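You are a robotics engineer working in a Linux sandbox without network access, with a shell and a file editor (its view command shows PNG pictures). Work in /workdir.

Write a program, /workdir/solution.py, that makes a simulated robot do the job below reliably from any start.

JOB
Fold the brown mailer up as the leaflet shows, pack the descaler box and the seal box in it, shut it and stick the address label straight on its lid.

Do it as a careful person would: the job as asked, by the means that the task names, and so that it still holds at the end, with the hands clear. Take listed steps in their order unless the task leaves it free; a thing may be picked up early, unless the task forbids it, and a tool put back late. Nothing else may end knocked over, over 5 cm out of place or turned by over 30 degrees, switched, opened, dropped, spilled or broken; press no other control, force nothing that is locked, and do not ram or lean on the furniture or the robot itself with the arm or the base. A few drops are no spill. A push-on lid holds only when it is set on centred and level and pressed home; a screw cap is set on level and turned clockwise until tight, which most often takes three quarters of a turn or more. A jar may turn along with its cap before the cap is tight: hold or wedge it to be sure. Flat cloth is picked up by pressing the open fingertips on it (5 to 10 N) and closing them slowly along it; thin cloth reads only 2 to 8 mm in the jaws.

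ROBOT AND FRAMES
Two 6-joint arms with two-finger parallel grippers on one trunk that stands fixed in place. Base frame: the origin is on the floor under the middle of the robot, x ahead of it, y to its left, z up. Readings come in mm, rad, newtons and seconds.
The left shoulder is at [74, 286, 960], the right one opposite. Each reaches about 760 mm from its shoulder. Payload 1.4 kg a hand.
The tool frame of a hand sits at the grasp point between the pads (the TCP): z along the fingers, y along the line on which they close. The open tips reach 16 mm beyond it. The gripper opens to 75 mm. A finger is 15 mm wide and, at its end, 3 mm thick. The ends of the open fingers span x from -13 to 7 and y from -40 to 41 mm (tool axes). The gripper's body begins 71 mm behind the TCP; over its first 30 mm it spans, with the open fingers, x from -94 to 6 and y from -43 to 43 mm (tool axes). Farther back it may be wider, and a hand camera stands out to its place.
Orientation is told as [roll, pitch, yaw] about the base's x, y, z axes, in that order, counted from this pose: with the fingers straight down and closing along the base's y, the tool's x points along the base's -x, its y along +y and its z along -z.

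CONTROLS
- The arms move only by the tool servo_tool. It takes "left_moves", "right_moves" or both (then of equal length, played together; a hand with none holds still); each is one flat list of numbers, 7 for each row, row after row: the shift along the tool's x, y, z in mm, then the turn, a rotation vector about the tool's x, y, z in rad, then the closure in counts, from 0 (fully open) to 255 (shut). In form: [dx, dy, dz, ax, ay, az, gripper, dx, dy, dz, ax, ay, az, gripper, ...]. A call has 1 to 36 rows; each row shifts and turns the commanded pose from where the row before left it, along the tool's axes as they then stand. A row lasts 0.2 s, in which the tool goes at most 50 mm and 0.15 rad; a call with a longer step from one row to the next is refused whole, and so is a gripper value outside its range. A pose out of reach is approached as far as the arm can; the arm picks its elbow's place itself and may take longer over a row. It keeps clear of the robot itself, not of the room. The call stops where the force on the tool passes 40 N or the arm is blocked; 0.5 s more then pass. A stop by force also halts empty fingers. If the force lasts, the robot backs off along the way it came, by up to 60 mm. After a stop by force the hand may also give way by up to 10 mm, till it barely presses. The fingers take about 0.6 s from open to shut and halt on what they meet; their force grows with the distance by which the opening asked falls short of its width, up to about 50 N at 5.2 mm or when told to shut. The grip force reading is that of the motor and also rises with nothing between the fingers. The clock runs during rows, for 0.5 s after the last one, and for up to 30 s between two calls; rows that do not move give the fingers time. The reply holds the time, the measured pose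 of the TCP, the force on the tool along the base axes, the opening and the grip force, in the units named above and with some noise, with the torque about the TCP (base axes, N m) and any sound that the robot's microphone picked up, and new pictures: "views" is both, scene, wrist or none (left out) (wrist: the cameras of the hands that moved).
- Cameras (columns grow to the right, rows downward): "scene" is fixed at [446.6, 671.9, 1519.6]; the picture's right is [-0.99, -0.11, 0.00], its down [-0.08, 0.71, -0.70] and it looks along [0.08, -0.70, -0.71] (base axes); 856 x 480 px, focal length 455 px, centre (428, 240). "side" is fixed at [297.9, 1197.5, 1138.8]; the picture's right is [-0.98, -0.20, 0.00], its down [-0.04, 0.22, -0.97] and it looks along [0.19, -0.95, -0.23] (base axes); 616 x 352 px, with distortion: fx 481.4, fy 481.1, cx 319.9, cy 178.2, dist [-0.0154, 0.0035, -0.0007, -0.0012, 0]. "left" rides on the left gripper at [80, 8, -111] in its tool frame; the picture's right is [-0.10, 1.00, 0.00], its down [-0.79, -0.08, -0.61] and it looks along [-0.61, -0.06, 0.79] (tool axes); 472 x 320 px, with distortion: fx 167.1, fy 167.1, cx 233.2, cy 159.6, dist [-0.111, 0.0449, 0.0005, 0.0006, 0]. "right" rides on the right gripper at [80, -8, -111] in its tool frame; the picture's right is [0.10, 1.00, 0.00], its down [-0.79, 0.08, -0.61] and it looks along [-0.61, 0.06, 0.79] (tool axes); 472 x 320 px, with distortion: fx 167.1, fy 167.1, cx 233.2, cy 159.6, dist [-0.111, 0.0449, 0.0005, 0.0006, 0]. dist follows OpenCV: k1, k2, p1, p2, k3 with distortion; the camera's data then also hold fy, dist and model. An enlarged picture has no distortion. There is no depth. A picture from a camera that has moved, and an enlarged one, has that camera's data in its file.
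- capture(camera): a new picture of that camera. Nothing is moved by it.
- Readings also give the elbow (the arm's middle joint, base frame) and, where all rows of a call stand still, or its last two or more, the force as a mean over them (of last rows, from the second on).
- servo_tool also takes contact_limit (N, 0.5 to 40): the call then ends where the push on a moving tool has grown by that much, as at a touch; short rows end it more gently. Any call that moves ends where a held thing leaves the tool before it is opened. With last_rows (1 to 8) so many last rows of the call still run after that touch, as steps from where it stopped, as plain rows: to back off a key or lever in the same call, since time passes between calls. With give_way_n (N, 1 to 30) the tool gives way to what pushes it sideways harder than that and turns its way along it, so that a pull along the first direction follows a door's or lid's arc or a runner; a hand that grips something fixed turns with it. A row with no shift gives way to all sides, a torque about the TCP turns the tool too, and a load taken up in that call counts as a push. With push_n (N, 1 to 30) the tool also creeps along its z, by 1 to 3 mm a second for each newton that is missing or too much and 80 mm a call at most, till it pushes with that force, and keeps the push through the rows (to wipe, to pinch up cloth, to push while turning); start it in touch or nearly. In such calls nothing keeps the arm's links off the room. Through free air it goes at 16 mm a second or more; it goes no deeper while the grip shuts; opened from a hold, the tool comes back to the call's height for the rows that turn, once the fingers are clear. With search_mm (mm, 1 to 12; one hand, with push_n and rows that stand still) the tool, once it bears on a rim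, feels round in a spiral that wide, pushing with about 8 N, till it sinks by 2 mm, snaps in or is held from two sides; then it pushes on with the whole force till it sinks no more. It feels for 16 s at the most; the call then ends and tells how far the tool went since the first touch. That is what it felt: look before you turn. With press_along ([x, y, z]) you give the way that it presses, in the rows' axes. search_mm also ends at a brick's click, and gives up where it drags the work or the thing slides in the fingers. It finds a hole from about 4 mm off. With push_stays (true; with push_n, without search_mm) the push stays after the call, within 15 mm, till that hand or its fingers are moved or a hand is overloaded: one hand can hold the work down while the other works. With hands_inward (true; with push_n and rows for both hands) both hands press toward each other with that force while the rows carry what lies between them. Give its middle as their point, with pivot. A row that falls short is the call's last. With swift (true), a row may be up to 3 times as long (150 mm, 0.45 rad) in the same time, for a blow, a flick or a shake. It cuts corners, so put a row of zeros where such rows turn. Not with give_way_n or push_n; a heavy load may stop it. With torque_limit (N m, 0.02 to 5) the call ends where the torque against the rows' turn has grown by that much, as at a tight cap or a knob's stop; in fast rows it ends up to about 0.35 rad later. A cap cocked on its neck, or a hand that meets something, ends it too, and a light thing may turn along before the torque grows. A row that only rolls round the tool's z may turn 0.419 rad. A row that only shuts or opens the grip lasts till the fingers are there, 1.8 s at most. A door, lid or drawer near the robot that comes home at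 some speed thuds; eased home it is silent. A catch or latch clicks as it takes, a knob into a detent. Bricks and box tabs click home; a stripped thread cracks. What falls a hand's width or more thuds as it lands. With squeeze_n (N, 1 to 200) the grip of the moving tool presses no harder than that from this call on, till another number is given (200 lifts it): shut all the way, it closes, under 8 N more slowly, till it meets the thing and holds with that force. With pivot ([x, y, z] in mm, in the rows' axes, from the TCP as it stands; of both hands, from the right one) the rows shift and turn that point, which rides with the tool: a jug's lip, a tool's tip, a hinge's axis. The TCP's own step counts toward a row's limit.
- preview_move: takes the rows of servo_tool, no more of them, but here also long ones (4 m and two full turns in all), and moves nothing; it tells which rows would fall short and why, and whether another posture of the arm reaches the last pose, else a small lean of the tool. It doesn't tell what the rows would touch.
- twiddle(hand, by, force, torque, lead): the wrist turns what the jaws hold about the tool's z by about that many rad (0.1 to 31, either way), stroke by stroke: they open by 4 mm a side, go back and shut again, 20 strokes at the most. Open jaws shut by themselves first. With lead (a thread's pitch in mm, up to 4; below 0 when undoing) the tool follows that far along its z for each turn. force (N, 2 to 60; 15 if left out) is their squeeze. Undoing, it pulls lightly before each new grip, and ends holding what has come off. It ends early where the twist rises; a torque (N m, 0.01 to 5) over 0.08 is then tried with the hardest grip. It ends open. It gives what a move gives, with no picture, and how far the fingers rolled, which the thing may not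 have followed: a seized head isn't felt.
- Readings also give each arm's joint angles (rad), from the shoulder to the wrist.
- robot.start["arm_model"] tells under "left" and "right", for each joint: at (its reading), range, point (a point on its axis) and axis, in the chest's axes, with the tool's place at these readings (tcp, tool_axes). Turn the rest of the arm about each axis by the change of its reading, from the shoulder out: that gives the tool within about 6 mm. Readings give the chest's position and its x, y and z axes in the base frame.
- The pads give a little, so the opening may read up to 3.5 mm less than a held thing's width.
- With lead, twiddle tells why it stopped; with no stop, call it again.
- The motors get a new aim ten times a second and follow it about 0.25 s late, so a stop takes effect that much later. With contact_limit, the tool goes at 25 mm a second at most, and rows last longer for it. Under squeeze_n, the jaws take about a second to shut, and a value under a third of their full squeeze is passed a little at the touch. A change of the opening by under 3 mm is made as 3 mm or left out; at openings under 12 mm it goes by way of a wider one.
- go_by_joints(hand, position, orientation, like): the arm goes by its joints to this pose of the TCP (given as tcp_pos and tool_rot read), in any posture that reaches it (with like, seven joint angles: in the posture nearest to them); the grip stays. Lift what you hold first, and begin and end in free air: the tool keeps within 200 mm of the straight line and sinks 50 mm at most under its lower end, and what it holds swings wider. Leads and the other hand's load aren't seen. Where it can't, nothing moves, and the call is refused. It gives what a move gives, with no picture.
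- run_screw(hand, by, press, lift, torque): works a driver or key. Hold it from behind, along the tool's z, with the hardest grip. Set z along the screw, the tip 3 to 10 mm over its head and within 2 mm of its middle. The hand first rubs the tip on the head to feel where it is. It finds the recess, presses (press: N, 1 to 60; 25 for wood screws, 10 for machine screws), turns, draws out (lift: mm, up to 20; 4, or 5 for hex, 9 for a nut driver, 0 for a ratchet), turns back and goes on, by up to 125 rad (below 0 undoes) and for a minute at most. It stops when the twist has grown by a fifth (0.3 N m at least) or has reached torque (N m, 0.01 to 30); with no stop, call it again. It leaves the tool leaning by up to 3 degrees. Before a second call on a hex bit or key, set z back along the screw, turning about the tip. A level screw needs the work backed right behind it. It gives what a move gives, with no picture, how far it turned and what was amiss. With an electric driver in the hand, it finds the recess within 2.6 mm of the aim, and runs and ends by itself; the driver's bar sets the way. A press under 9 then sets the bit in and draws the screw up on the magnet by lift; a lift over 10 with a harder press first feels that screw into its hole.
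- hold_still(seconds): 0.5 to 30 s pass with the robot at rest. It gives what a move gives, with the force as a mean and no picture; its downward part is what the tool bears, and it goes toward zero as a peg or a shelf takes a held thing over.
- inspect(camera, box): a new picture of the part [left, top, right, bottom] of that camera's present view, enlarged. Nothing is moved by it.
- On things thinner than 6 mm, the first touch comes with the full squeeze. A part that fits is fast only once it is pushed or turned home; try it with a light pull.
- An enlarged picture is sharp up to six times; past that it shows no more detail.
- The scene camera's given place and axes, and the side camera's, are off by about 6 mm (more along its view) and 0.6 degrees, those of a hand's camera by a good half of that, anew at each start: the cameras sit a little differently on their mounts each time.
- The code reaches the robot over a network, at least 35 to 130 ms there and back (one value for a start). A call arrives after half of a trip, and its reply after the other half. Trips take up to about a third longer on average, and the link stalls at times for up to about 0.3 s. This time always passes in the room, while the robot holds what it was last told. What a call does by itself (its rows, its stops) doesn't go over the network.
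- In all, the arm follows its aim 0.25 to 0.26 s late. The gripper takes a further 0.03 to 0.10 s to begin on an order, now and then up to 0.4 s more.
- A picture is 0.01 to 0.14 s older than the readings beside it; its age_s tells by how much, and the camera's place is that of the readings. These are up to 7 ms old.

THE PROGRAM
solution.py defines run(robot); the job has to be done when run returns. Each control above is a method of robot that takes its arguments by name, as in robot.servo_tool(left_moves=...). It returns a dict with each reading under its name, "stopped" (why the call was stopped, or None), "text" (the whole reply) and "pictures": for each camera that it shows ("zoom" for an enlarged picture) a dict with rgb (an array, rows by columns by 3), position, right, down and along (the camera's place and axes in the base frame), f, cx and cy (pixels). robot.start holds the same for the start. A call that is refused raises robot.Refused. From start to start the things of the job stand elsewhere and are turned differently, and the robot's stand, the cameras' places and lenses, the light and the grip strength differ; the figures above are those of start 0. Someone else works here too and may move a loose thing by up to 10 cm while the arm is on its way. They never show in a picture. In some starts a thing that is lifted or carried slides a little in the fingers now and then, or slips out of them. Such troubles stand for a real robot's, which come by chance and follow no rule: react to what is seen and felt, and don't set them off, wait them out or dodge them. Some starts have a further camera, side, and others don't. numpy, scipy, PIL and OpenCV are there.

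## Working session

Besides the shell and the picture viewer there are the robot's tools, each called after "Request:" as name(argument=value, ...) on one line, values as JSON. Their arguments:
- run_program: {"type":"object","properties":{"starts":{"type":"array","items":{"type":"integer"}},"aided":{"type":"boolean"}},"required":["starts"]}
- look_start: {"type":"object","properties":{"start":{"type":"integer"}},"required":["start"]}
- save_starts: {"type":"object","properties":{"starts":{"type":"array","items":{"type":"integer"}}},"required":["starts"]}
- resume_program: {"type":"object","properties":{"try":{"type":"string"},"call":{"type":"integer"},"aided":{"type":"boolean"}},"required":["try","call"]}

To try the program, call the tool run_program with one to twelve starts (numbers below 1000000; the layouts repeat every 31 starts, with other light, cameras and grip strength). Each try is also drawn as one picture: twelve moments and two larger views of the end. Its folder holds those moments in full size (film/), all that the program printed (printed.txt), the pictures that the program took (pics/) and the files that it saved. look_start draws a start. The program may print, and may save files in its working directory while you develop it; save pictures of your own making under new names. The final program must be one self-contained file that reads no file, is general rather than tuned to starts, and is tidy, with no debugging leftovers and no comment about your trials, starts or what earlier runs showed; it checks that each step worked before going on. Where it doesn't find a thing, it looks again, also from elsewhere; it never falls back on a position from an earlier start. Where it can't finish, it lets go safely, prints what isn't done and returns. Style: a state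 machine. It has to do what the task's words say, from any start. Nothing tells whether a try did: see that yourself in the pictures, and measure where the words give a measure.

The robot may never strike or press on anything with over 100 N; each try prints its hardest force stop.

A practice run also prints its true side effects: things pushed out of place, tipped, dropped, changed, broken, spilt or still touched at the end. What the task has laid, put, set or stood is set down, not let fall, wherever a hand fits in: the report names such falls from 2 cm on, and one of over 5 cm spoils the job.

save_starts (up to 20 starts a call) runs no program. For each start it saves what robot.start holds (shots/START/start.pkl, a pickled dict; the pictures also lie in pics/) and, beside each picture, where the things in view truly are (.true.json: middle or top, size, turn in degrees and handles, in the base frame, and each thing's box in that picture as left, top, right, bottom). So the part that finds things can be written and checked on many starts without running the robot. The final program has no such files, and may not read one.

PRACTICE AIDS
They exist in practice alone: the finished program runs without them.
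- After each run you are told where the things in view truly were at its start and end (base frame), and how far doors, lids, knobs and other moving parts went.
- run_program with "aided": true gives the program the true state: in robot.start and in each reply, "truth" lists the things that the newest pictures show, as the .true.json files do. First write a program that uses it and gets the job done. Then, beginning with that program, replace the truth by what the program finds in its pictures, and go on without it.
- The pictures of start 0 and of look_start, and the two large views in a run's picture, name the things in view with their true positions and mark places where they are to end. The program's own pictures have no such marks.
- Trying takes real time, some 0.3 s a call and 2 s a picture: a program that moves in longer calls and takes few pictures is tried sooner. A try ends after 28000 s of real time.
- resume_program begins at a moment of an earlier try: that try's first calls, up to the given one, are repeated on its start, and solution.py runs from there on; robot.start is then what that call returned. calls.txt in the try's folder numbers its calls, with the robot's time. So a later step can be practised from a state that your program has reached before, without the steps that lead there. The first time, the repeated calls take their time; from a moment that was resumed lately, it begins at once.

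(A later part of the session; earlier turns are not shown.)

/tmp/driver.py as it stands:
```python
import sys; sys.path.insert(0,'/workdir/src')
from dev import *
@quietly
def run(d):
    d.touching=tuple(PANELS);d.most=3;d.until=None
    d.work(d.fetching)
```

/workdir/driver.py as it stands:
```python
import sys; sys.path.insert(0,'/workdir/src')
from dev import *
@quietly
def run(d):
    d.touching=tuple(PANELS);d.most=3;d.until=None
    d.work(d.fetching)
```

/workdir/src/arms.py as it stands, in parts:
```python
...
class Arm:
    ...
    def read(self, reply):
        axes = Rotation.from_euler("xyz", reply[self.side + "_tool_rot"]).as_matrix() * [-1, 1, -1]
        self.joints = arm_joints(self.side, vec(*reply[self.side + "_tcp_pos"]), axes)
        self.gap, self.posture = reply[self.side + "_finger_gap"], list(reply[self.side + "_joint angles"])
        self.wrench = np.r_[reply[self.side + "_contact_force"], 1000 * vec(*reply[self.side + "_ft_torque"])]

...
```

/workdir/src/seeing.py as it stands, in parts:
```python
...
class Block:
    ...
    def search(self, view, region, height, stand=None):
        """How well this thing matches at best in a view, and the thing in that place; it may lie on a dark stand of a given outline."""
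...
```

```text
truly, at the start (base frame, mm): brown mailer middle [388.0, 267.0, 741.0], turned -88.0 degrees; descaler box middle [382.0, -234.0, 762.0], turned -39.0 degrees; brown mailer inside top [392.0, 267.0, 743.0], turned -88.0 degrees; seal box middle [436.0, -168.0, 761.0], turned -39.0 degrees; address label middle [498.0, -93.0, 827.0], turned -39.0 degrees; brown mailer right front ear middle [301.0, 141.0, 741.0], turned to -0.0 degrees (shut 90.0, open 0.0); brown mailer right outer wall middle [393.0, 137.0, 741.0], turned to 0.0 degrees (shut 90.0, open 0.0); brown mailer right wall top middle [394.0, 102.0, 741.0], turned to 0.0 degrees (shut 90.0, open 0.0); brown mailer front wall middle [295.0, 263.0, 741.0], turned to 0.0 degrees (shut 90.0, open 0.0); brown mailer right inner wall middle [396.0, 68.0, 741.0], turned to 0.0 degrees (shut 90.0, open 0.0); brown mailer right back ear middle [484.0, 148.0, 741.0], turned to 0.0 degrees (shut 90.0, open 0.0); brown mailer back wall middle [481.0, 270.0, 741.0], turned to -0.0 degrees (shut 90.0, open 0.0); brown mailer left front ear middle [291.0, 385.0, 741.0], turned to -0.0 degrees (shut 90.0, open 0.0); brown mailer left outer wall middle [382.0, 396.0, 741.0], turned to 0.0 degrees (shut 90.0, open 0.0); label feeder middle [522.0, -63.0, 789.0], turned -39.0 degrees; brown mailer right lid wing middle [577.0, 164.0, 741.0], turned to 0.0 degrees (shut 90.0, open 0.0)
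truly, at the end (base frame, mm): brown mailer middle [365.0, 191.0, 741.0], turned -86.0 degrees; descaler box middle [375.0, 223.0, 753.0], turned 4.0 degrees; brown mailer inside top [369.0, 191.0, 743.0], turned -86.0 degrees; seal box middle [367.0, 139.0, 752.0], turned -14.0 degrees; address label middle [366.0, 176.0, 804.0], turned 94.0 degrees
truly, parts that move: brown mailer right front ear turns from 90 (shut) to 0 (open) degrees: -0 at the start, -3.9 to 151.2 on the way, 89.5 at the end; brown mailer right outer wall turns from 90 (shut) to 0 (open) degrees: 0 at the start, 0 to 90.4 on the way, 89.6 at the end; brown mailer right wall top turns from 90 (shut) to 0 (open) degrees: 0 at the start, 0 to 99.3 on the way, 83.5 at the end; brown mailer front wall turns from 90 (shut) to 0 (open) degrees: 0 at the start, 0 to 136.8 on the way, 89.3 at the end; brown mailer right inner wall turns from 90 (shut) to 0 (open) degrees: 0 at the start, 0 to 110 on the way, 95.8 at the end; brown mailer right back ear turns from 90 (shut) to 0 (open) degrees: 0 at the start, -78.8 to 146.6 on the way, 89.6 at the end; brown mailer back wall turns from 90 (shut) to 0 (open) degrees: -0 at the start, -0 to 163 on the way, 91 at the end; brown mailer left front ear turns from 90 (shut) to 0 (open) degrees: -0 at the start, -3.9 to 150.9 on the way, 89.5 at the end

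start 127: the program ran to its end; ended at 1782 s after 1016 calls; force stops 0; side effects: none; picture: runs/121_start127/film.png
truly, at the start (base frame, mm): brown mailer middle [359.0, 215.0, 741.0], turned -51.0 degrees; descaler box middle [651.0, -135.0, 762.0], turned 106.0 degrees; brown mailer inside top [362.0, 217.0, 743.0], turned -51.0 degrees; seal box middle [570.0, -159.0, 761.0], turned 106.0 degrees; address label middle [476.0, -186.0, 827.0], turned 106.0 degrees; brown mailer front wall middle [286.0, 156.0, 741.0], turned to 0.0 degrees (shut 90.0, open 0.0); brown mailer right front ear middle [364.0, 62.0, 741.0], turned to -0.0 degrees (shut 90.0, open 0.0); brown mailer left front ear middle [210.0, 252.0, 741.0], turned to -0.0 degrees (shut 90.0, open 0.0); brown mailer right outer wall middle [440.0, 113.0, 741.0], turned to 0.0 degrees (shut 90.0, open 0.0); brown mailer left outer wall middle [277.0, 316.0, 741.0], turned to 0.0 degrees (shut 90.0, open 0.0); brown mailer back wall middle [431.0, 273.0, 741.0], turned to -0.0 degrees (shut 90.0, open 0.0); brown mailer right wall top middle [462.0, 86.0, 741.0], turned to 0.0 degrees (shut 90.0, open 0.0); brown mailer left wall top middle [255.0, 343.0, 741.0], turned to 0.0 degrees (shut 90.0, open 0.0); brown mailer right back ear middle [507.0, 177.0, 741.0], turned to 0.0 degrees (shut 90.0, open 0.0); brown mailer right inner wall middle [484.0, 60.0, 741.0], turned to 0.0 degrees (shut 90.0, open 0.0); brown mailer left back ear middle [353.0, 367.0, 741.0], turned to 0.0 degrees (shut 90.0, open 0.0)
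truly, at the end (base frame, mm): brown mailer middle [385.0, 198.0, 741.0], turned -87.0 degrees; descaler box middle [397.0, 231.0, 753.0], turned 4.0 degrees; brown mailer inside top [389.0, 198.0, 743.0], turned -87.0 degrees; seal box middle [404.0, 165.0, 752.0], turned -176.0 degrees; address label middle [382.0, 185.0, 804.0], turned 94.0 degrees; brown mailer left wall top middle [380.0, 293.0, 805.0], turned to 81.2 degrees (shut 90.0, open 0.0); brown mailer left front ear middle [346.0, 291.0, 772.0], turned to 89.5 degrees (shut 90.0, open 0.0); brown mailer left outer wall middle [380.0, 297.0, 773.0], turned to 89.6 degrees (shut 90.0, open 0.0); brown mailer left inner wall middle [381.0, 289.0, 775.0], turned to 98.0 degrees (shut 90.0, open 0.0); brown mailer left lid wing middle [381.0, 285.0, 779.0], turned to 89.6 degrees (shut 90.0, open 0.0); label feeder middle [439.0, -196.0, 789.0], turned 106.0 degrees; brown mailer left back ear middle [414.0, 295.0, 771.0], turned to 89.6 degrees (shut 90.0, open 0.0); brown mailer front wall middle [323.0, 195.0, 773.0], turned to 89.2 degrees (shut 90.0, open 0.0); brown mailer tuck flap middle [326.0, 195.0, 772.0], turned to 88.6 degrees (shut 90.0, open 0.0)
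truly, parts that move: brown mailer front wall turns from 90 (shut) to 0 (open) degrees: 0 at the start, 0 to 137 on the way, 89.2 at the end; brown mailer right front ear turns from 90 (shut) to 0 (open) degrees: -0 at the start, -3.9 to 153.6 on the way, 89.5 at the end; brown mailer left front ear turns from 90 (shut) to 0 (open) degrees: -0 at the start, -3.9 to 149.5 on the way, 89.5 at the end; brown mailer right outer wall turns from 90 (shut) to 0 (open) degrees: 0 at the start, 0 to 90.4 on the way, 89.6 at the end; brown mailer left outer wall turns from 90 (shut) to 0 (open) degrees: 0 at the start, 0 to 90.4 on the way, 89.6 at the end; brown mailer back wall turns from 90 (shut) to 0 (open) degrees: -0 at the start, -0 to 162.3 on the way, 91.2 at the end; brown mailer right wall top turns from 90 (shut) to 0 (open) degrees: 0 at the start, 0 to 99.3 on the way, 85.1 at the end; brown mailer left wall top turns from 90 (shut) to 0 (open) degrees: 0 at the start, 0 to 99.3 on the way, 81.2 at the end
Trouble in raising front: the front wall was not lifted
Trouble in folding right wing: the right hand cannot reach [450.  97. 895.]
```

```bash
cd /workdir; cp solution.py old/solution_121.py; cp -r src old/src_121; ls runs/121_start116 runs/121_start116/film; ls runs/121_start116/pics | tail -5; python3 - <<'E'
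import glob,cv2,numpy as np
T=[]
for r in sorted(glob.glob('runs/121_start*')):
    f=sorted(glob.glob(r+'/pics/*_left.png'),key=lambda p:int(p.split('/')[-1].split('_')[0]))[-1]
    im=cv2.imread(f)[:230,86:386].copy();cv2.putText(im,r[-3:],(4,18),0,0.6,(0,0,255),2);T.append(im)
cv2.imwrite('pics/m.png',np.vstack([np.hstack(T[i:i+4]) for i in range(0,12,4)]))
E
```

```text
runs/121_start116:
calls.txt
film
film.png
pics
printed.txt
solution.py

runs/121_start116/film:
00_0s.png
01_43s.png
02_83s.png
03_154s.png
04_224s.png
05_354s.png
06_492s.png
07_714s.png
08_839s.png
09_1034s.png
10_1210s.png
11_1485s.png
896_left.png
931_left.json
931_left.png
933_zoom.json
933_zoom.png
```

View /workdir/pics/m.png

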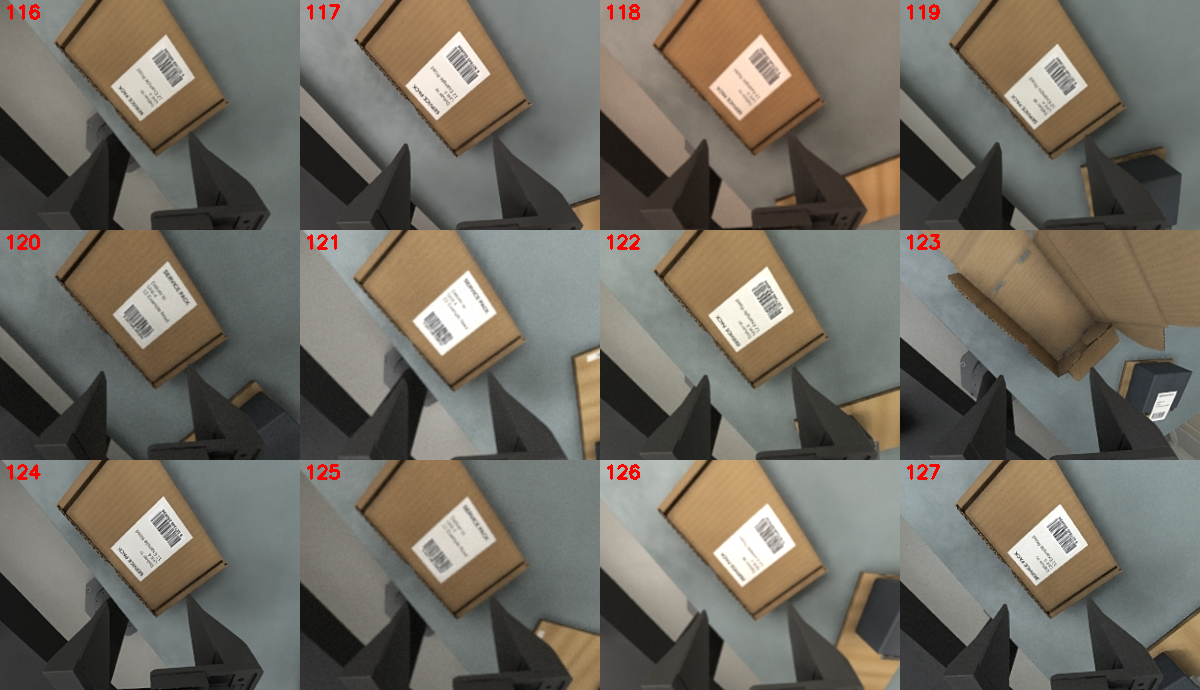

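```bash
cd /workdir; grep -n -v -E 'servo_tool' runs/121_start123/calls.txt | awk -F: '$1>250' | cut -d: -f2 | tr '\n' ';' | cut -c1-3000; echo; ls runs/121_start123/pics/*.png | sed 's/.*\///' | awk -F_ '$1>280' | tr '\n' ' '; cat mont.py
```

```text
264 465.9 s inspect;265 466.1 s capture;266 466.2 s capture;296 508.2 s inspect;297 508.4 s capture;298 508.5 s capture;309 528.3 s inspect;310 528.5 s capture;311 528.6 s capture;331 556.6 s go_by_joints;332 557.5 s go_by_joints;344 576.0 s go_by_joints;345 576.9 s go_by_joints;377 637.2 s go_by_joints;378 638.0 s go_by_joints;389 658.4 s inspect;391 669.2 s hold_still;392 669.3 s capture;393 669.5 s inspect;394 669.6 s capture;395 671.9 s inspect;396 672.0 s capture;419 725.4 s inspect;421 736.3 s hold_still;422 736.4 s capture;423 736.5 s inspect;424 736.7 s capture;425 738.8 s inspect;426 738.9 s capture;439 773.0 s go_by_joints;440 773.8 s go_by_joints;455 798.5 s inspect;457 809.4 s hold_still;458 809.5 s capture;459 809.6 s inspect;460 809.8 s capture;461 812.1 s inspect;462 812.3 s capture;

302_zoom.png 303_left.png 304_right.png 336_zoom.png 337_left.png 338_right.png 349_zoom.png 350_left.png 351_right.png 434_zoom.png 437_left.png 438_zoom.png 439_left.png 440_zoom.png 441_left.png 466_zoom.png 469_left.png 470_zoom.png 471_left.png 472_zoom.png 473_left.png 503_zoom.png 507_left.png 508_zoom.png 509_left.png 510_zoom.png 511_left.png import sys,glob,cv2,numpy as np,os
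# usage: mont.py [run|-] cols scale pattern... ; makes pics/m.png
def last(): return sorted(glob.glob('/workdir/runs/*'))[-1]
run=last() if sys.argv[1]=='-' else sorted(glob.glob('/workdir/runs/%s*'%sys.argv[1]),key=len)[0]
cols=int(sys.argv[2]);sc=float(sys.argv[3]);fs=[]
for p in sys.argv[4:]: fs+=sorted(glob.glob(os.path.join(run,p)))
ims=[]
for f in fs:
    im=cv2.imread(f);im=cv2.resize(im,None,fx=sc,fy=sc,interpolation=cv2.INTER_AREA);cv2.putText(im,os.path.basename(f)[:-4],(3,14),0,.5,(0,255,255),1);ims.append(im)
H=max(i.shape[0] for i in ims);W=max(i.shape[1] for i in ims)
o=np.zeros((H*((len(ims)+cols-1)//cols),W*cols,3),np.uint8)
for k,im in enumerate(ims): o[k//cols*H:k//cols*H+im.shape[0],k%cols*W:k%cols*W+im.shape[1]]=im
cv2.imwrite('/workdir/pics/m.png',o);print(run,len(ims),o.shape)
```

```bash
cd /workdir; python3 mont.py 121_start123 3 0.9 'pics/337_left.png' 'pics/338_right.png' 'pics/350_left.png' 'pics/351_right.png' 'pics/437_left.png' 'pics/469_left.png' 'pics/507_left.png' 'pics/303_left.png' 'pics/304_right.png'; sed -n '312,388p' runs/121_start123/calls.txt | awk '{printf "%s:%s%s ", $1,$2,($4=="servo_tool"?"":"*")}'; echo; grep -E 'roll|low|close|pinched|shut|palm|stood|#[0-9]+ ear ' runs/120_start113/log.txt | sed -n '12,36p' | cut -c1-170
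```

```text
/workdir/runs/121_start123 9 (864, 1275, 3)
312:534.3 313:535.3 314:536.4 315:537.4 316:538.5 317:539.3 318:540.5 319:542.0 320:543.4 321:544.7 322:545.9 323:547.0 324:548.6 325:550.0 326:551.0 327:552.0 328:553.2 329:554.3 330:555.8 331:556.6* 332:557.5* 333:558.5 334:559.3 335:561.0 336:562.2 337:563.3 338:565.9 339:567.9 340:569.8 341:571.7 342:573.6 343:575.2 344:576.0* 345:576.9* 346:577.9 347:580.0 348:582.0 349:583.9 350:585.5 351:587.4 352:589.8 353:591.8 354:593.7 355:595.1 356:597.0 357:599.2 358:601.2 359:603.1 360:604.7 361:606.6 362:608.8 363:610.9 364:612.7 365:614.3 366:616.2 367:618.6 368:620.7 369:622.5 370:624.2 371:626.0 372:628.2 373:630.3 374:632.1 375:633.8 376:636.4 377:637.2* 378:638.0* 379:639.1 380:640.0 381:640.8 382:642.2 383:643.5 384:644.5 385:645.9 386:647.2 387:652.8 388:658.2 
checkpoint rolling_right_side call 322
#328 ear |r e-3,-1,-0 F0,0,-0 o6 g2.4 | 396,241,741 y-79 B=82 F=91 lbe?-29 lfe=-1 LID?-9 rbe=89 rfe=87 RI=8 RO=41 RT=7 TF?1
#329 stood |r e-0,4,4 F0,-2,-2 o30 g2.4 | 396,241,742 y-79 B=92 F=91 lbe?-29 lfe=-1 LID?-9 rbe=89 rfe=87 RI=8 RO=41 RT=7 TF?1
#339 roll [185.6  79.6] |r e3,0,-1 F-1,1,-1 o3 | 396,241,742 y-79 B=91 F=91 lbe?-30 lfe=-1 LID?-10 rbe=88 rfe=87 RI=8 RO=41 RT=7 TF?1
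#340 roll (180, 88) |r e0,2,-3 F-0,-0,0 o2 | 396,241,742 y-79 B=91 F=91 lbe?-30 lfe=-1 LID?-10 rbe=88 rfe=87 RI=8 RO=43 RT=7 TF?1
#341 roll (150, 105) |r e-2,-2,-0 F-0,-0,1 o4 | 396,241,742 y-79 B=91 F=91 lbe?-30 lfe=-1 LID?-10 rbe=88 rfe=88 RI=8 RO=60 RT=7 TF?1
#342 roll (105, 120) |r e-1,-1,6 F-2,0,-0 o5 | 396,241,742 y-79 B=91 F=91 lbe?-30 lfe=-1 LID?-10 rbe=89 rfe=89 RI=9 RO=80 RT=10 TF?1
#343 roll (63, 108) |r e3,-4,-4 F-4,2,-3 o11 | 396,241,741 y-79 B?91 F=91 lbe?-30 lfe=-1 LID=-10 rbe=90 rfe=90 RI=21 RO=90 RT=25 TF?1
#344 roll (45, 85) |r e2,-4,-8 F-3,1,-3 o18 | 396,241,741 y-79 B=91 F=91 lbe?-30 lfe=-1 LID?-10 rbe=90 rfe=90 RI=20 RO=90 RT=63 TF?1
#345 roll (42, 64) |r e2,-2,-1 F-2,2,-4 o15 | 396,241,741 y-79 B=91 F=90 lbe?-30 lfe=-1 LID=-10 rbe=89 rfe=89 RI=33 RO=90 RT=67 TF?1
#346 roll (48, 40) |r e2,1,3 F-2,2,-3 o12 | 396,241,741 y-79 B=91 F=90 lbe?-30 lfe=-1 LID?-10 rbe=89 rfe=89 RI=56 RO=89 RT=69 TF?1
#347 roll (54, 20) |r e1,3,6 F-2,1,-4 o17 | 396,242,741 y-79 B=91 F=90 lbe?-30 lfe=-1 LID?-10 rbe=89 rfe=89 RI=72 RO=89 RT=71 TF?1
#348 roll (56, 8) |r e1,3,1 F-2,1,-3 o16 | 396,242,741 y-79 B=91 F=90 lbe?-30 lfe=-1 LID?-10 rbe=89 rfe=89 RI=78 RO=89 RT=68 TF?1
#350 low |r e0,3,1 F-2,-0,-3 o21 | 396,242,742 y-79 B=91 F=90 lbe?-30 lfe=-1 LID?-10 rbe=89 rfe=89 RI=77 RO=88 RT=69 TF?1
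#351 close 65 |r e-0,3,1 F-1,-0,-1 o14 | 396,242,742 y-79 B=91 F=90 lbe?-30 lfe=-1 LID?-10 rbe=89 rfe=89 RI=85 RO=90 RT=70 TF?1
#356 close 74 |r e0,4,1 F-1,-1,-1 o9 g23.5 | 397,243,742 y-79 B=90 F=90 lbe?-30 lfe=-1 LID?-10 rbe=89 rfe=89 RI=96 RO=89 RT=71 TF?1
#357 close 82 |r e-0,4,1 F-1,-1,-1 o9 | 397,243,742 y-79 B=90 F=90 lbe?-30 lfe=-1 LID?-10 rbe=89 rfe=89 RI=103 RO=89 RT=70 TF?1
#358 pinched [95. 14. 10.] |r e-1,3,2 F-0,-0,-1 o4 g8.5 |l e1,-5,-1 F-1,-0,-13 o34 g2.4 | 396,243,742 y-79 B=90 F=91 lbe?-30 lfe=-1 LID?-10 rbe=89 rfe=89 RI=111 RO=90 RT=
#365 shut 9.2 g8.8 |r e-1,-0,5 F-0,1,-1 o4 | 397,244,741 y-78 B=90 F=90 lbe?-30 lfe=-1 LID?-10 rbe=89 rfe=89 RI=111 RO=90 RT=68 TF?1
#366 palm -8.0 g8.8 0 |r e-1,-0,4 F-0,0,-9 o59 | 397,244,742 y-78 B=90 F=90 lbe?-30 lfe=-1 LID?-10 rbe=89 rfe=89 RI=111 RO=90 RT=68 TF?1
#367 palm -14.0 g8.8 0 |r e-3,-1,4 F-0,1,-15 o99 | 397,244,741 y-78 B=90 F=90 lbe?-30 lfe=-1 LID?-10 rbe=89 rfe=89 RI=110 RO=90 RT=69 TF?1
#368 palm -14.0 g16.3 0 |r e-5,-1,4 F1,0,-15 o100 | 397,245,741 y-78 B=90 F=90 lbe?-30 lfe=-1 LID?-10 rbe=89 rfe=89 RI=109 RO=89 RT=69 TF?1
#370 shut 9.0 g9.2 |r e-1,1,4 F-0,1,-1 o5 | 397,245,741 y-78 B=90 F=90 lbe?-30 lfe=-1 LID?-10 rbe=89 rfe=89 RI=110 RO=90 RT=69 TF?1
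#371 palm -8.0 g9.2 0 |r e-2,0,4 F-0,0,-9 o60 | 397,245,741 y-78 B=90 F=90 lbe?-30 lfe=-1 LID?-10 rbe=89 rfe=89 RI=110 RO=90 RT=69 TF?1
#372 palm -14.0 g9.2 0 |r e-3,0,4 F0,0,-15 o99 | 397,245,741 y-78 B=90 F=90 lbe?-30 lfe=-1 LID?-10 rbe=89 rfe=89 RI=108 RO=89 RT=71 TF?1
```

View /workdir/pics/m.png

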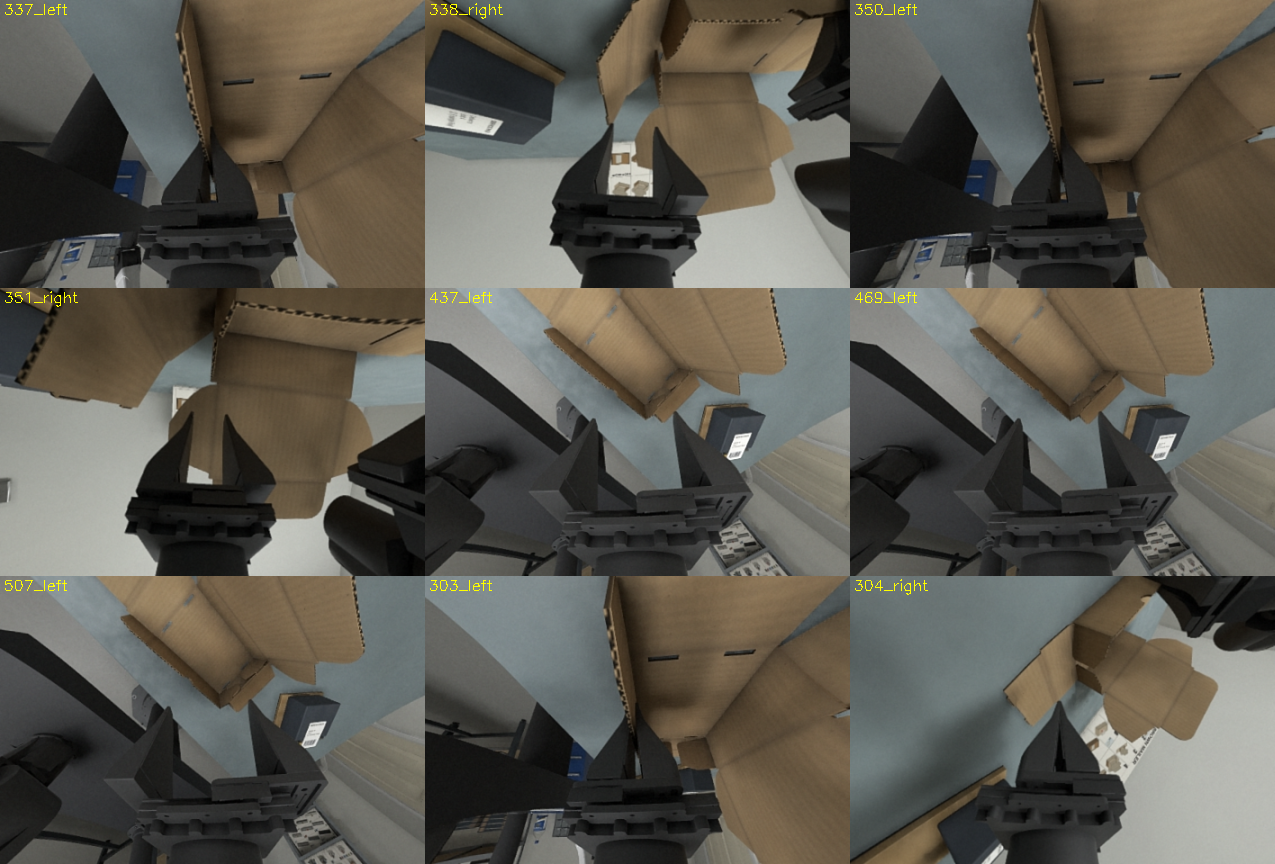

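```bash
cd /workdir; cat > /tmp/seat.py <<'E'
import glob,re,sys
for f in sorted(g for p in sys.argv[1:] for g in glob.glob(f'/workdir/runs/{p}*/log.txt')):
    L=open(f).read().split('\n');out=[]
    for i,l in enumerate(L):
        m=re.match(r'#\d+ pinched (\[.*?\]) \|([rl]) e(\S+)',l)
        if m:
            s=m[2].upper();g=lambda l,k:(re.search(r' '+k+r'[=?](-?\d+)',l) or [0,'0'])[1]
            st=lambda l:f"T{g(l,s+'T')}/I{g(l,s+'I')}"
            seq=[]
            for k in L[i+1:i+60]:
                if 'MARK' in k or 'TROUBLE' in k: break
                m2=re.match(r'#\d+ shut (\S+) g(\S+)',k)
                if m2: seq.append(f'| {m2[1]}>{m2[2]} {st(k)}')
                m2=re.match(r'#\d+ palm (\S+) g(\S+) (\d)',k)
                if m2: seq.append(f"{g(k,s+'T')}"+('*' if int(m2[3])%2==0 and int(m2[3])>=(2 if s=='R' else 4) else "'" if int(m2[3])%2 else ''))
            print(f.split('/')[3].replace('start',''),s,st(l),'B'+g(l,'B'),'F'+g(l,'F'),' '.join(seq))
E
python3 /tmp/seat.py 112 115 117 118 119 120 | awk '{n=gsub(/\|/,"|"); c[$2 n]++; if(n>1) print} END{for(k in c) print k,c[k]}'
```

```text
112_71 R T69/I110 B89 F90 | 9.2>9.9 T69/I109 69 69 69 | 9.0>9.9 T77/I102 80*
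115_80 R T68/I111 B91 F89 | 9.2>10.1 T69/I109 69 69 69 | 9.0>12.9 T79/I99 84*
115_80 L T69/I110 B90 F89 | 9.2>10.1 T69/I109 69 69 69 | 9.0>12.9 T80/I98
115_81 R T69/I110 B90 F89 | 9.2>10.4 T69/I109 69 69 69 | 9.0>10.0 T69/I109 75 80*
115_81 L T70/I109 B89 F87 | 9.2>10.4 T69/I108 69 69 70 | 9.0>10.0 T69/I109 69 69 69 | 9.5>9.6 T75/I104 80*
117_87 R T69/I110 B91 F89 | 9.2>10.4 T69/I108 69 69 69 | 9.0>9.2 T70/I109 79 80*
117_88 R T69/I110 B91 F90 | 9.2>10.0 T69/I109 69 69 69 | 9.0>8.4 T74/I105 74 75 84*
117_89 R T69/I110 B90 F90 | 9.2>10.5 T69/I109 69 69 69 | 9.0>12.7 T69/I109 85*
117_90 R T69/I110 B91 F89 | 9.2>10.4 T69/I109 69 69 69 | 9.0>9.9 T78/I101 81*
117_91 L T69/I110 B91 F87 | 9.2>10.1 T69/I109 69 69 69 | 9.0>10.1 T69/I109 69 69 69 | 9.5>10.1 T69/I109 69 69 69 | 8.6>8.7 T70/I109 70 70 69 | 9.2>8.7 T77/I103 83*
119_104 L T69/I110 B90 F86 | 9.2>10.1 T69/I109 69 69 69 | 9.0>9.5 T75/I104 80*
119_93 L T69/I110 B90 F86 | 9.2>10.4 T69/I108 69 69 69 | 9.0>10.0 T69/I109 69 81*
119_96 R T67/I112 B91 F91 | 9.2>9.3 T66/I113 66 67 72 | 9.0>9.3 T65/I114 66 67 72 | 9.5>9.3 T69/I110 69 71 80*
119_96 L T68/I111 B89 F88 | 9.2>10.5 T69/I108 69 69 69 | 9.0>10.2 T68/I109 69 69 69 | 9.5>11.8 T79/I99 83*
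120_103 R T68/I111 B91 F89 | 9.2>9.2 T68/I111 69 71 69 | 9.0>9.2 T68/I111 68 74 80*
120_110 L T69/I110 B90 F87 | 9.2>10.2 T69/I109 69 69 69 | 9.0>13.0 T81/I97
120_112 R T68/I111 B91 F90 | 9.2>9.0 T70/I110 69 69 71 | 9.0>8.7 T69/I110 72 75 80*
120_113 R T69/I111 B90 F91 | 9.2>8.8 T68/I111 68 69 69 | 9.0>9.2 T69/I110 69 71 69 | 9.5>9.2 T69/I110 69 74 83*
120_115 L T69/I110 B89 F87 | 9.2>9.1 T70/I110 68 68 70 | 9.0>9.9 T78/I101 82*
R1 28
R2 9
R3 2
L1 29
L2 5
L3 2
L5 1
```

```bash
cd /workdir; cp driver.py solution.py; cat res.sh
```

```text
#!/bin/bash
# res.sh RUN checkpoint [until] : writes a resuming solution.py, prints the call
st=$(echo $2 | sed 's/[0-9]*$//')
cat > /workdir/solution.py <<EOT
import sys; sys.path.insert(0,'/workdir/src')
from dev import *
@quietly
def run(d):
    d.restore('$1','$2');d.most=3;d.until='$3'
    d.work(d.$st)
EOT
grep "checkpoint $2 call" /workdir/runs/$1/log.txt
```

Request:
run_program(starts=[123,126,127,128,129,130,131,132,133,134,135,154], aided=true)

```text
start 123: the program ran to its end; ended at 1447 s after 869 calls; force stops 0; side effects: none; picture: runs/122_start123/film.png
truly, at the start (base frame, mm): brown mailer middle [379.0, 241.0, 741.0], turned -41.0 degrees; descaler box middle [391.0, -250.0, 762.0], turned -35.0 degrees; brown mailer inside top [381.0, 244.0, 743.0], turned -41.0 degrees; seal box middle [440.0, -181.0, 761.0], turned -35.0 degrees; address label middle [496.0, -101.0, 827.0], turned -35.0 degrees; brown mailer front wall middle [318.0, 170.0, 741.0], turned to 0.0 degrees (shut 90.0, open 0.0); brown mailer left outer wall middle [280.0, 326.0, 741.0], turned to 0.0 degrees (shut 90.0, open 0.0); brown mailer back wall middle [440.0, 311.0, 741.0], turned to -0.0 degrees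 (shut 90.0, open 0.0); brown mailer left front ear middle [226.0, 251.0, 741.0], turned to -0.0 degrees (shut 90.0, open 0.0); brown mailer right outer wall middle [477.0, 156.0, 741.0], turned to 0.0 degrees (shut 90.0, open 0.0); brown mailer right front ear middle [412.0, 91.0, 741.0], turned to -0.0 degrees (shut 90.0, open 0.0); brown mailer left wall top middle [254.0, 348.0, 741.0], turned to 0.0 degrees (shut 90.0, open 0.0); brown mailer left back ear middle [346.0, 390.0, 741.0], turned to 0.0 degrees (shut 90.0, open 0.0); brown mailer right back ear middle [531.0, 230.0, 741.0], turned to 0.0 degrees (shut 90.0, open 0.0); brown mailer right wall top middle [504.0, 133.0, 741.0], turned to 0.0 degrees (shut 90.0, open 0.0); brown mailer left inner wall middle [228.0, 371.0, 741.0], turned to 0.0 degrees (shut 90.0, open 0.0)
truly, at the end (base frame, mm): brown mailer middle [355.0, 201.0, 741.0], turned -86.0 degrees; descaler box middle [366.0, 233.0, 753.0], turned 5.0 degrees; brown mailer inside top [359.0, 201.0, 743.0], turned -86.0 degrees; seal box middle [379.0, 170.0, 752.0], turned 4.0 degrees; address label middle [355.0, 190.0, 804.0], turned 95.0 degrees
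truly, parts that move: brown mailer front wall turns from 90 (shut) to 0 (open) degrees: 0 at the start, 0 to 136.8 on the way, 89.4 at the end; brown mailer left outer wall turns from 90 (shut) to 0 (open) degrees: 0 at the start, -1.9 to 90.4 on the way, 89.6 at the end; brown mailer back wall turns from 90 (shut) to 0 (open) degrees: -0 at the start, -0 to 163.1 on the way, 91 at the end; brown mailer left front ear turns from 90 (shut) to 0 (open) degrees: -0 at the start, -3.9 to 150.4 on the way, 89.5 at the end; brown mailer right outer wall turns from 90 (shut) to 0 (open) degrees: 0 at the start, -0.1 to 90.4 on the way, 89.6 at the end; brown mailer right front ear turns from 90 (shut) to 0 (open) degrees: -0 at the start, -3.9 to 146.8 on the way, 89.5 at the end; brown mailer left wall top turns from 90 (shut) to 0 (open) degrees: 0 at the start, 0 to 99.3 on the way, 81.8 at the end; brown mailer left back ear turns from 90 (shut) to 0 (open) degrees: 0 at the start, -78.8 to 154.7 on the way, 89.6 at the end
reached
checking

start 126: the program ran to its end; ended at 992 s after 639 calls; force stops 0; side effects: sp descaler is still touched; picture: runs/122_start126/film.png
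truly, at the start (base frame, mm): brown mailer middle [388.0, 267.0, 741.0], turned -88.0 degrees; descaler box middle [382.0, -234.0, 762.0], turned -39.0 degrees; brown mailer inside top [392.0, 267.0, 743.0], turned -88.0 degrees; seal box middle [436.0, -168.0, 761.0], turned -39.0 degrees; address label middle [498.0, -93.0, 827.0], turned -39.0 degrees; brown mailer right front ear middle [301.0, 141.0, 741.0], turned to -0.0 degrees (shut 90.0, open 0.0); brown mailer right outer wall middle [393.0, 137.0, 741.0], turned to 0.0 degrees (shut 90.0, open 0.0); brown mailer right wall top middle [394.0, 102.0, 741.0], turned to 0.0 degrees (shut 90.0, open 0.0); brown mailer front wall middle [295.0, 263.0, 741.0], turned to 0.0 degrees (shut 90.0, open 0.0); brown mailer right inner wall middle [396.0, 68.0, 741.0], turned to 0.0 degrees (shut 90.0, open 0.0); brown mailer right back ear middle [484.0, 148.0, 741.0], turned to 0.0 degrees (shut 90.0, open 0.0); brown mailer back wall middle [481.0, 270.0, 741.0], turned to -0.0 degrees (shut 90.0, open 0.0); brown mailer left front ear middle [291.0, 385.0, 741.0], turned to -0.0 degrees (shut 90.0, open 0.0); brown mailer left outer wall middle [382.0, 396.0, 741.0], turned to 0.0 degrees (shut 90.0, open 0.0); label feeder middle [522.0, -63.0, 789.0], turned -39.0 degrees; brown mailer right lid wing middle [577.0, 164.0, 741.0], turned to 0.0 degrees (shut 90.0, open 0.0)
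truly, at the end (base frame, mm): brown mailer middle [429.0, 171.0, 741.0], turned -56.0 degrees; descaler box middle [422.0, 207.0, 753.0], turned 35.0 degrees; brown mailer inside top [432.0, 173.0, 743.0], turned -56.0 degrees; seal box middle [439.0, -168.0, 761.0], turned -39.0 degrees; address label middle [498.0, -93.0, 827.0], turned -39.0 degrees; brown mailer back wall middle [480.0, 205.0, 773.0], turned to 90.0 degrees (shut 90.0, open 0.0); brown mailer left inner wall middle [378.0, 246.0, 775.0], turned to 98.0 degrees (shut 90.0, open 0.0); brown mailer left back ear middle [404.0, 268.0, 772.0], turned to 89.6 degrees (shut 90.0, open 0.0); brown mailer left outer wall middle [374.0, 252.0, 773.0], turned to 89.6 degrees (shut 90.0, open 0.0); brown mailer left wall top middle [375.0, 249.0, 805.0], turned to 81.3 degrees (shut 90.0, open 0.0); brown mailer left front ear middle [347.0, 230.0, 772.0], turned to 89.5 degrees (shut 90.0, open 0.0); brown mailer front wall middle [378.0, 136.0, 773.0], turned to 89.4 degrees (shut 90.0, open 0.0); brown mailer lid middle [490.0, 212.0, 863.0], turned to -12.1 degrees (shut 90.0, open 0.0); brown mailer right inner wall middle [480.0, 95.0, 774.0], turned to 96.7 degrees (shut 90.0, open 0.0); brown mailer right back ear middle [511.0, 111.0, 772.0], turned to 89.5 degrees (shut 90.0, open 0.0); brown mailer left lid wing middle [428.0, 304.0, 864.0], turned to -0.0 degrees (shut 90.0, open 0.0)
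truly, parts that move: brown mailer right front ear turns from 90 (shut) to 0 (open) degrees: -0 at the start, -4.4 to 151.3 on the way, 89.5 at the end; brown mailer right outer wall turns from 90 (shut) to 0 (open) degrees: 0 at the start, 0 to 90.4 on the way, 89.6 at the end; brown mailer right wall top turns from 90 (shut) to 0 (open) degrees: 0 at the start, 0 to 99.4 on the way, 82.6 at the end; brown mailer front wall turns from 90 (shut) to 0 (open) degrees: 0 at the start, 0 to 137.3 on the way, 89.4 at the end; brown mailer right inner wall turns from 90 (shut) to 0 (open) degrees: 0 at the start, 0 to 110.5 on the way, 96.7 at the end; brown mailer right back ear turns from 90 (shut) to 0 (open) degrees: 0 at the start, -78.8 to 146.7 on the way, 89.5 at the end; brown mailer back wall turns from 90 (shut) to 0 (open) degrees: -0 at the start, -0 to 162.9 on the way, 90 at the end; brown mailer left front ear turns from 90 (shut) to 0 (open) degrees: -0 at the start, -4.4 to 149.5 on the way, 89.5 at the end
reached
packing
#582 packing: the descaler box did not come down on the mailer's floor
#609 packing: the descaler box did not come down on the mailer's floor
#638 packing: the descaler box did not come down on the mailer's floor

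start 127: the program ran to its end; ended at 1619 s after 933 calls; force stops 1, the hardest at 40 N; side effects: none; picture: runs/122_start127/film.png
truly, at the start (base frame, mm): brown mailer middle [359.0, 215.0, 741.0], turned -51.0 degrees; descaler box middle [651.0, -135.0, 762.0], turned 106.0 degrees; brown mailer inside top [362.0, 217.0, 743.0], turned -51.0 degrees; seal box middle [570.0, -159.0, 761.0], turned 106.0 degrees; address label middle [476.0, -186.0, 827.0], turned 106.0 degrees; brown mailer front wall middle [286.0, 156.0, 741.0], turned to 0.0 degrees (shut 90.0, open 0.0); brown mailer right front ear middle [364.0, 62.0, 741.0], turned to -0.0 degrees (shut 90.0, open 0.0); brown mailer left front ear middle [210.0, 252.0, 741.0], turned to -0.0 degrees (shut 90.0, open 0.0); brown mailer right outer wall middle [440.0, 113.0, 741.0], turned to 0.0 degrees (shut 90.0, open 0.0); brown mailer left outer wall middle [277.0, 316.0, 741.0], turned to 0.0 degrees (shut 90.0, open 0.0); brown mailer back wall middle [431.0, 273.0, 741.0], turned to -0.0 degrees (shut 90.0, open 0.0); brown mailer right wall top middle [462.0, 86.0, 741.0], turned to 0.0 degrees (shut 90.0, open 0.0); brown mailer left wall top middle [255.0, 343.0, 741.0], turned to 0.0 degrees (shut 90.0, open 0.0); brown mailer right back ear middle [507.0, 177.0, 741.0], turned to 0.0 degrees (shut 90.0, open 0.0); brown mailer right inner wall middle [484.0, 60.0, 741.0], turned to 0.0 degrees (shut 90.0, open 0.0); brown mailer left back ear middle [353.0, 367.0, 741.0], turned to 0.0 degrees (shut 90.0, open 0.0)
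truly, at the end (base frame, mm): brown mailer middle [386.0, 198.0, 741.0], turned -86.0 degrees; descaler box middle [396.0, 230.0, 753.0], turned 5.0 degrees; brown mailer inside top [390.0, 199.0, 743.0], turned -86.0 degrees; seal box middle [408.0, 168.0, 752.0], turned -177.0 degrees; address label middle [384.0, 188.0, 804.0], turned 94.0 degrees; brown mailer left wall top middle [380.0, 293.0, 805.0], turned to 81.1 degrees (shut 90.0, open 0.0); brown mailer left front ear middle [345.0, 291.0, 772.0], turned to 89.5 degrees (shut 90.0, open 0.0); brown mailer left outer wall middle [379.0, 297.0, 773.0], turned to 89.6 degrees (shut 90.0, open 0.0); brown mailer left inner wall middle [380.0, 289.0, 775.0], turned to 98.2 degrees (shut 90.0, open 0.0); brown mailer left lid wing middle [380.0, 285.0, 779.0], turned to 91.0 degrees (shut 90.0, open 0.0); label feeder middle [439.0, -196.0, 789.0], turned 106.0 degrees; brown mailer left back ear middle [413.0, 295.0, 771.0], turned to 89.6 degrees (shut 90.0, open 0.0); brown mailer front wall middle [325.0, 194.0, 773.0], turned to 89.2 degrees (shut 90.0, open 0.0); brown mailer tuck flap middle [328.0, 194.0, 772.0], turned to 88.6 degrees (shut 90.0, open 0.0)
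truly, parts that move: brown mailer front wall turns from 90 (shut) to 0 (open) degrees: 0 at the start, 0 to 136.2 on the way, 89.2 at the end; brown mailer right front ear turns from 90 (shut) to 0 (open) degrees: -0 at the start, -2.9 to 156.9 on the way, 89.5 at the end; brown mailer left front ear turns from 90 (shut) to 0 (open) degrees: -0 at the start, -2.9 to 149.9 on the way, 89.5 at the end; brown mailer right outer wall turns from 90 (shut) to 0 (open) degrees: 0 at the start, 0 to 90.4 on the way, 89.6 at the end; brown mailer left outer wall turns from 90 (shut) to 0 (open) degrees: 0 at the start, 0 to 90.4 on the way, 89.6 at the end; brown mailer back wall turns from 90 (shut) to 0 (open) degrees: -0 at the start, -0 to 162.5 on the way, 91.2 at the end; brown mailer right wall top turns from 90 (shut) to 0 (open) degrees: 0 at the start, 0 to 99.3 on the way, 83.3 at the end; brown mailer left wall top turns from 90 (shut) to 0 (open) degrees: 0 at the start, 0 to 99.4 on the way, 81.1 at the end
reached
checking

start 128: the program ran to its end; ended at 1518 s after 957 calls; force stops 0; side effects: none; picture: runs/122_start128/film.png
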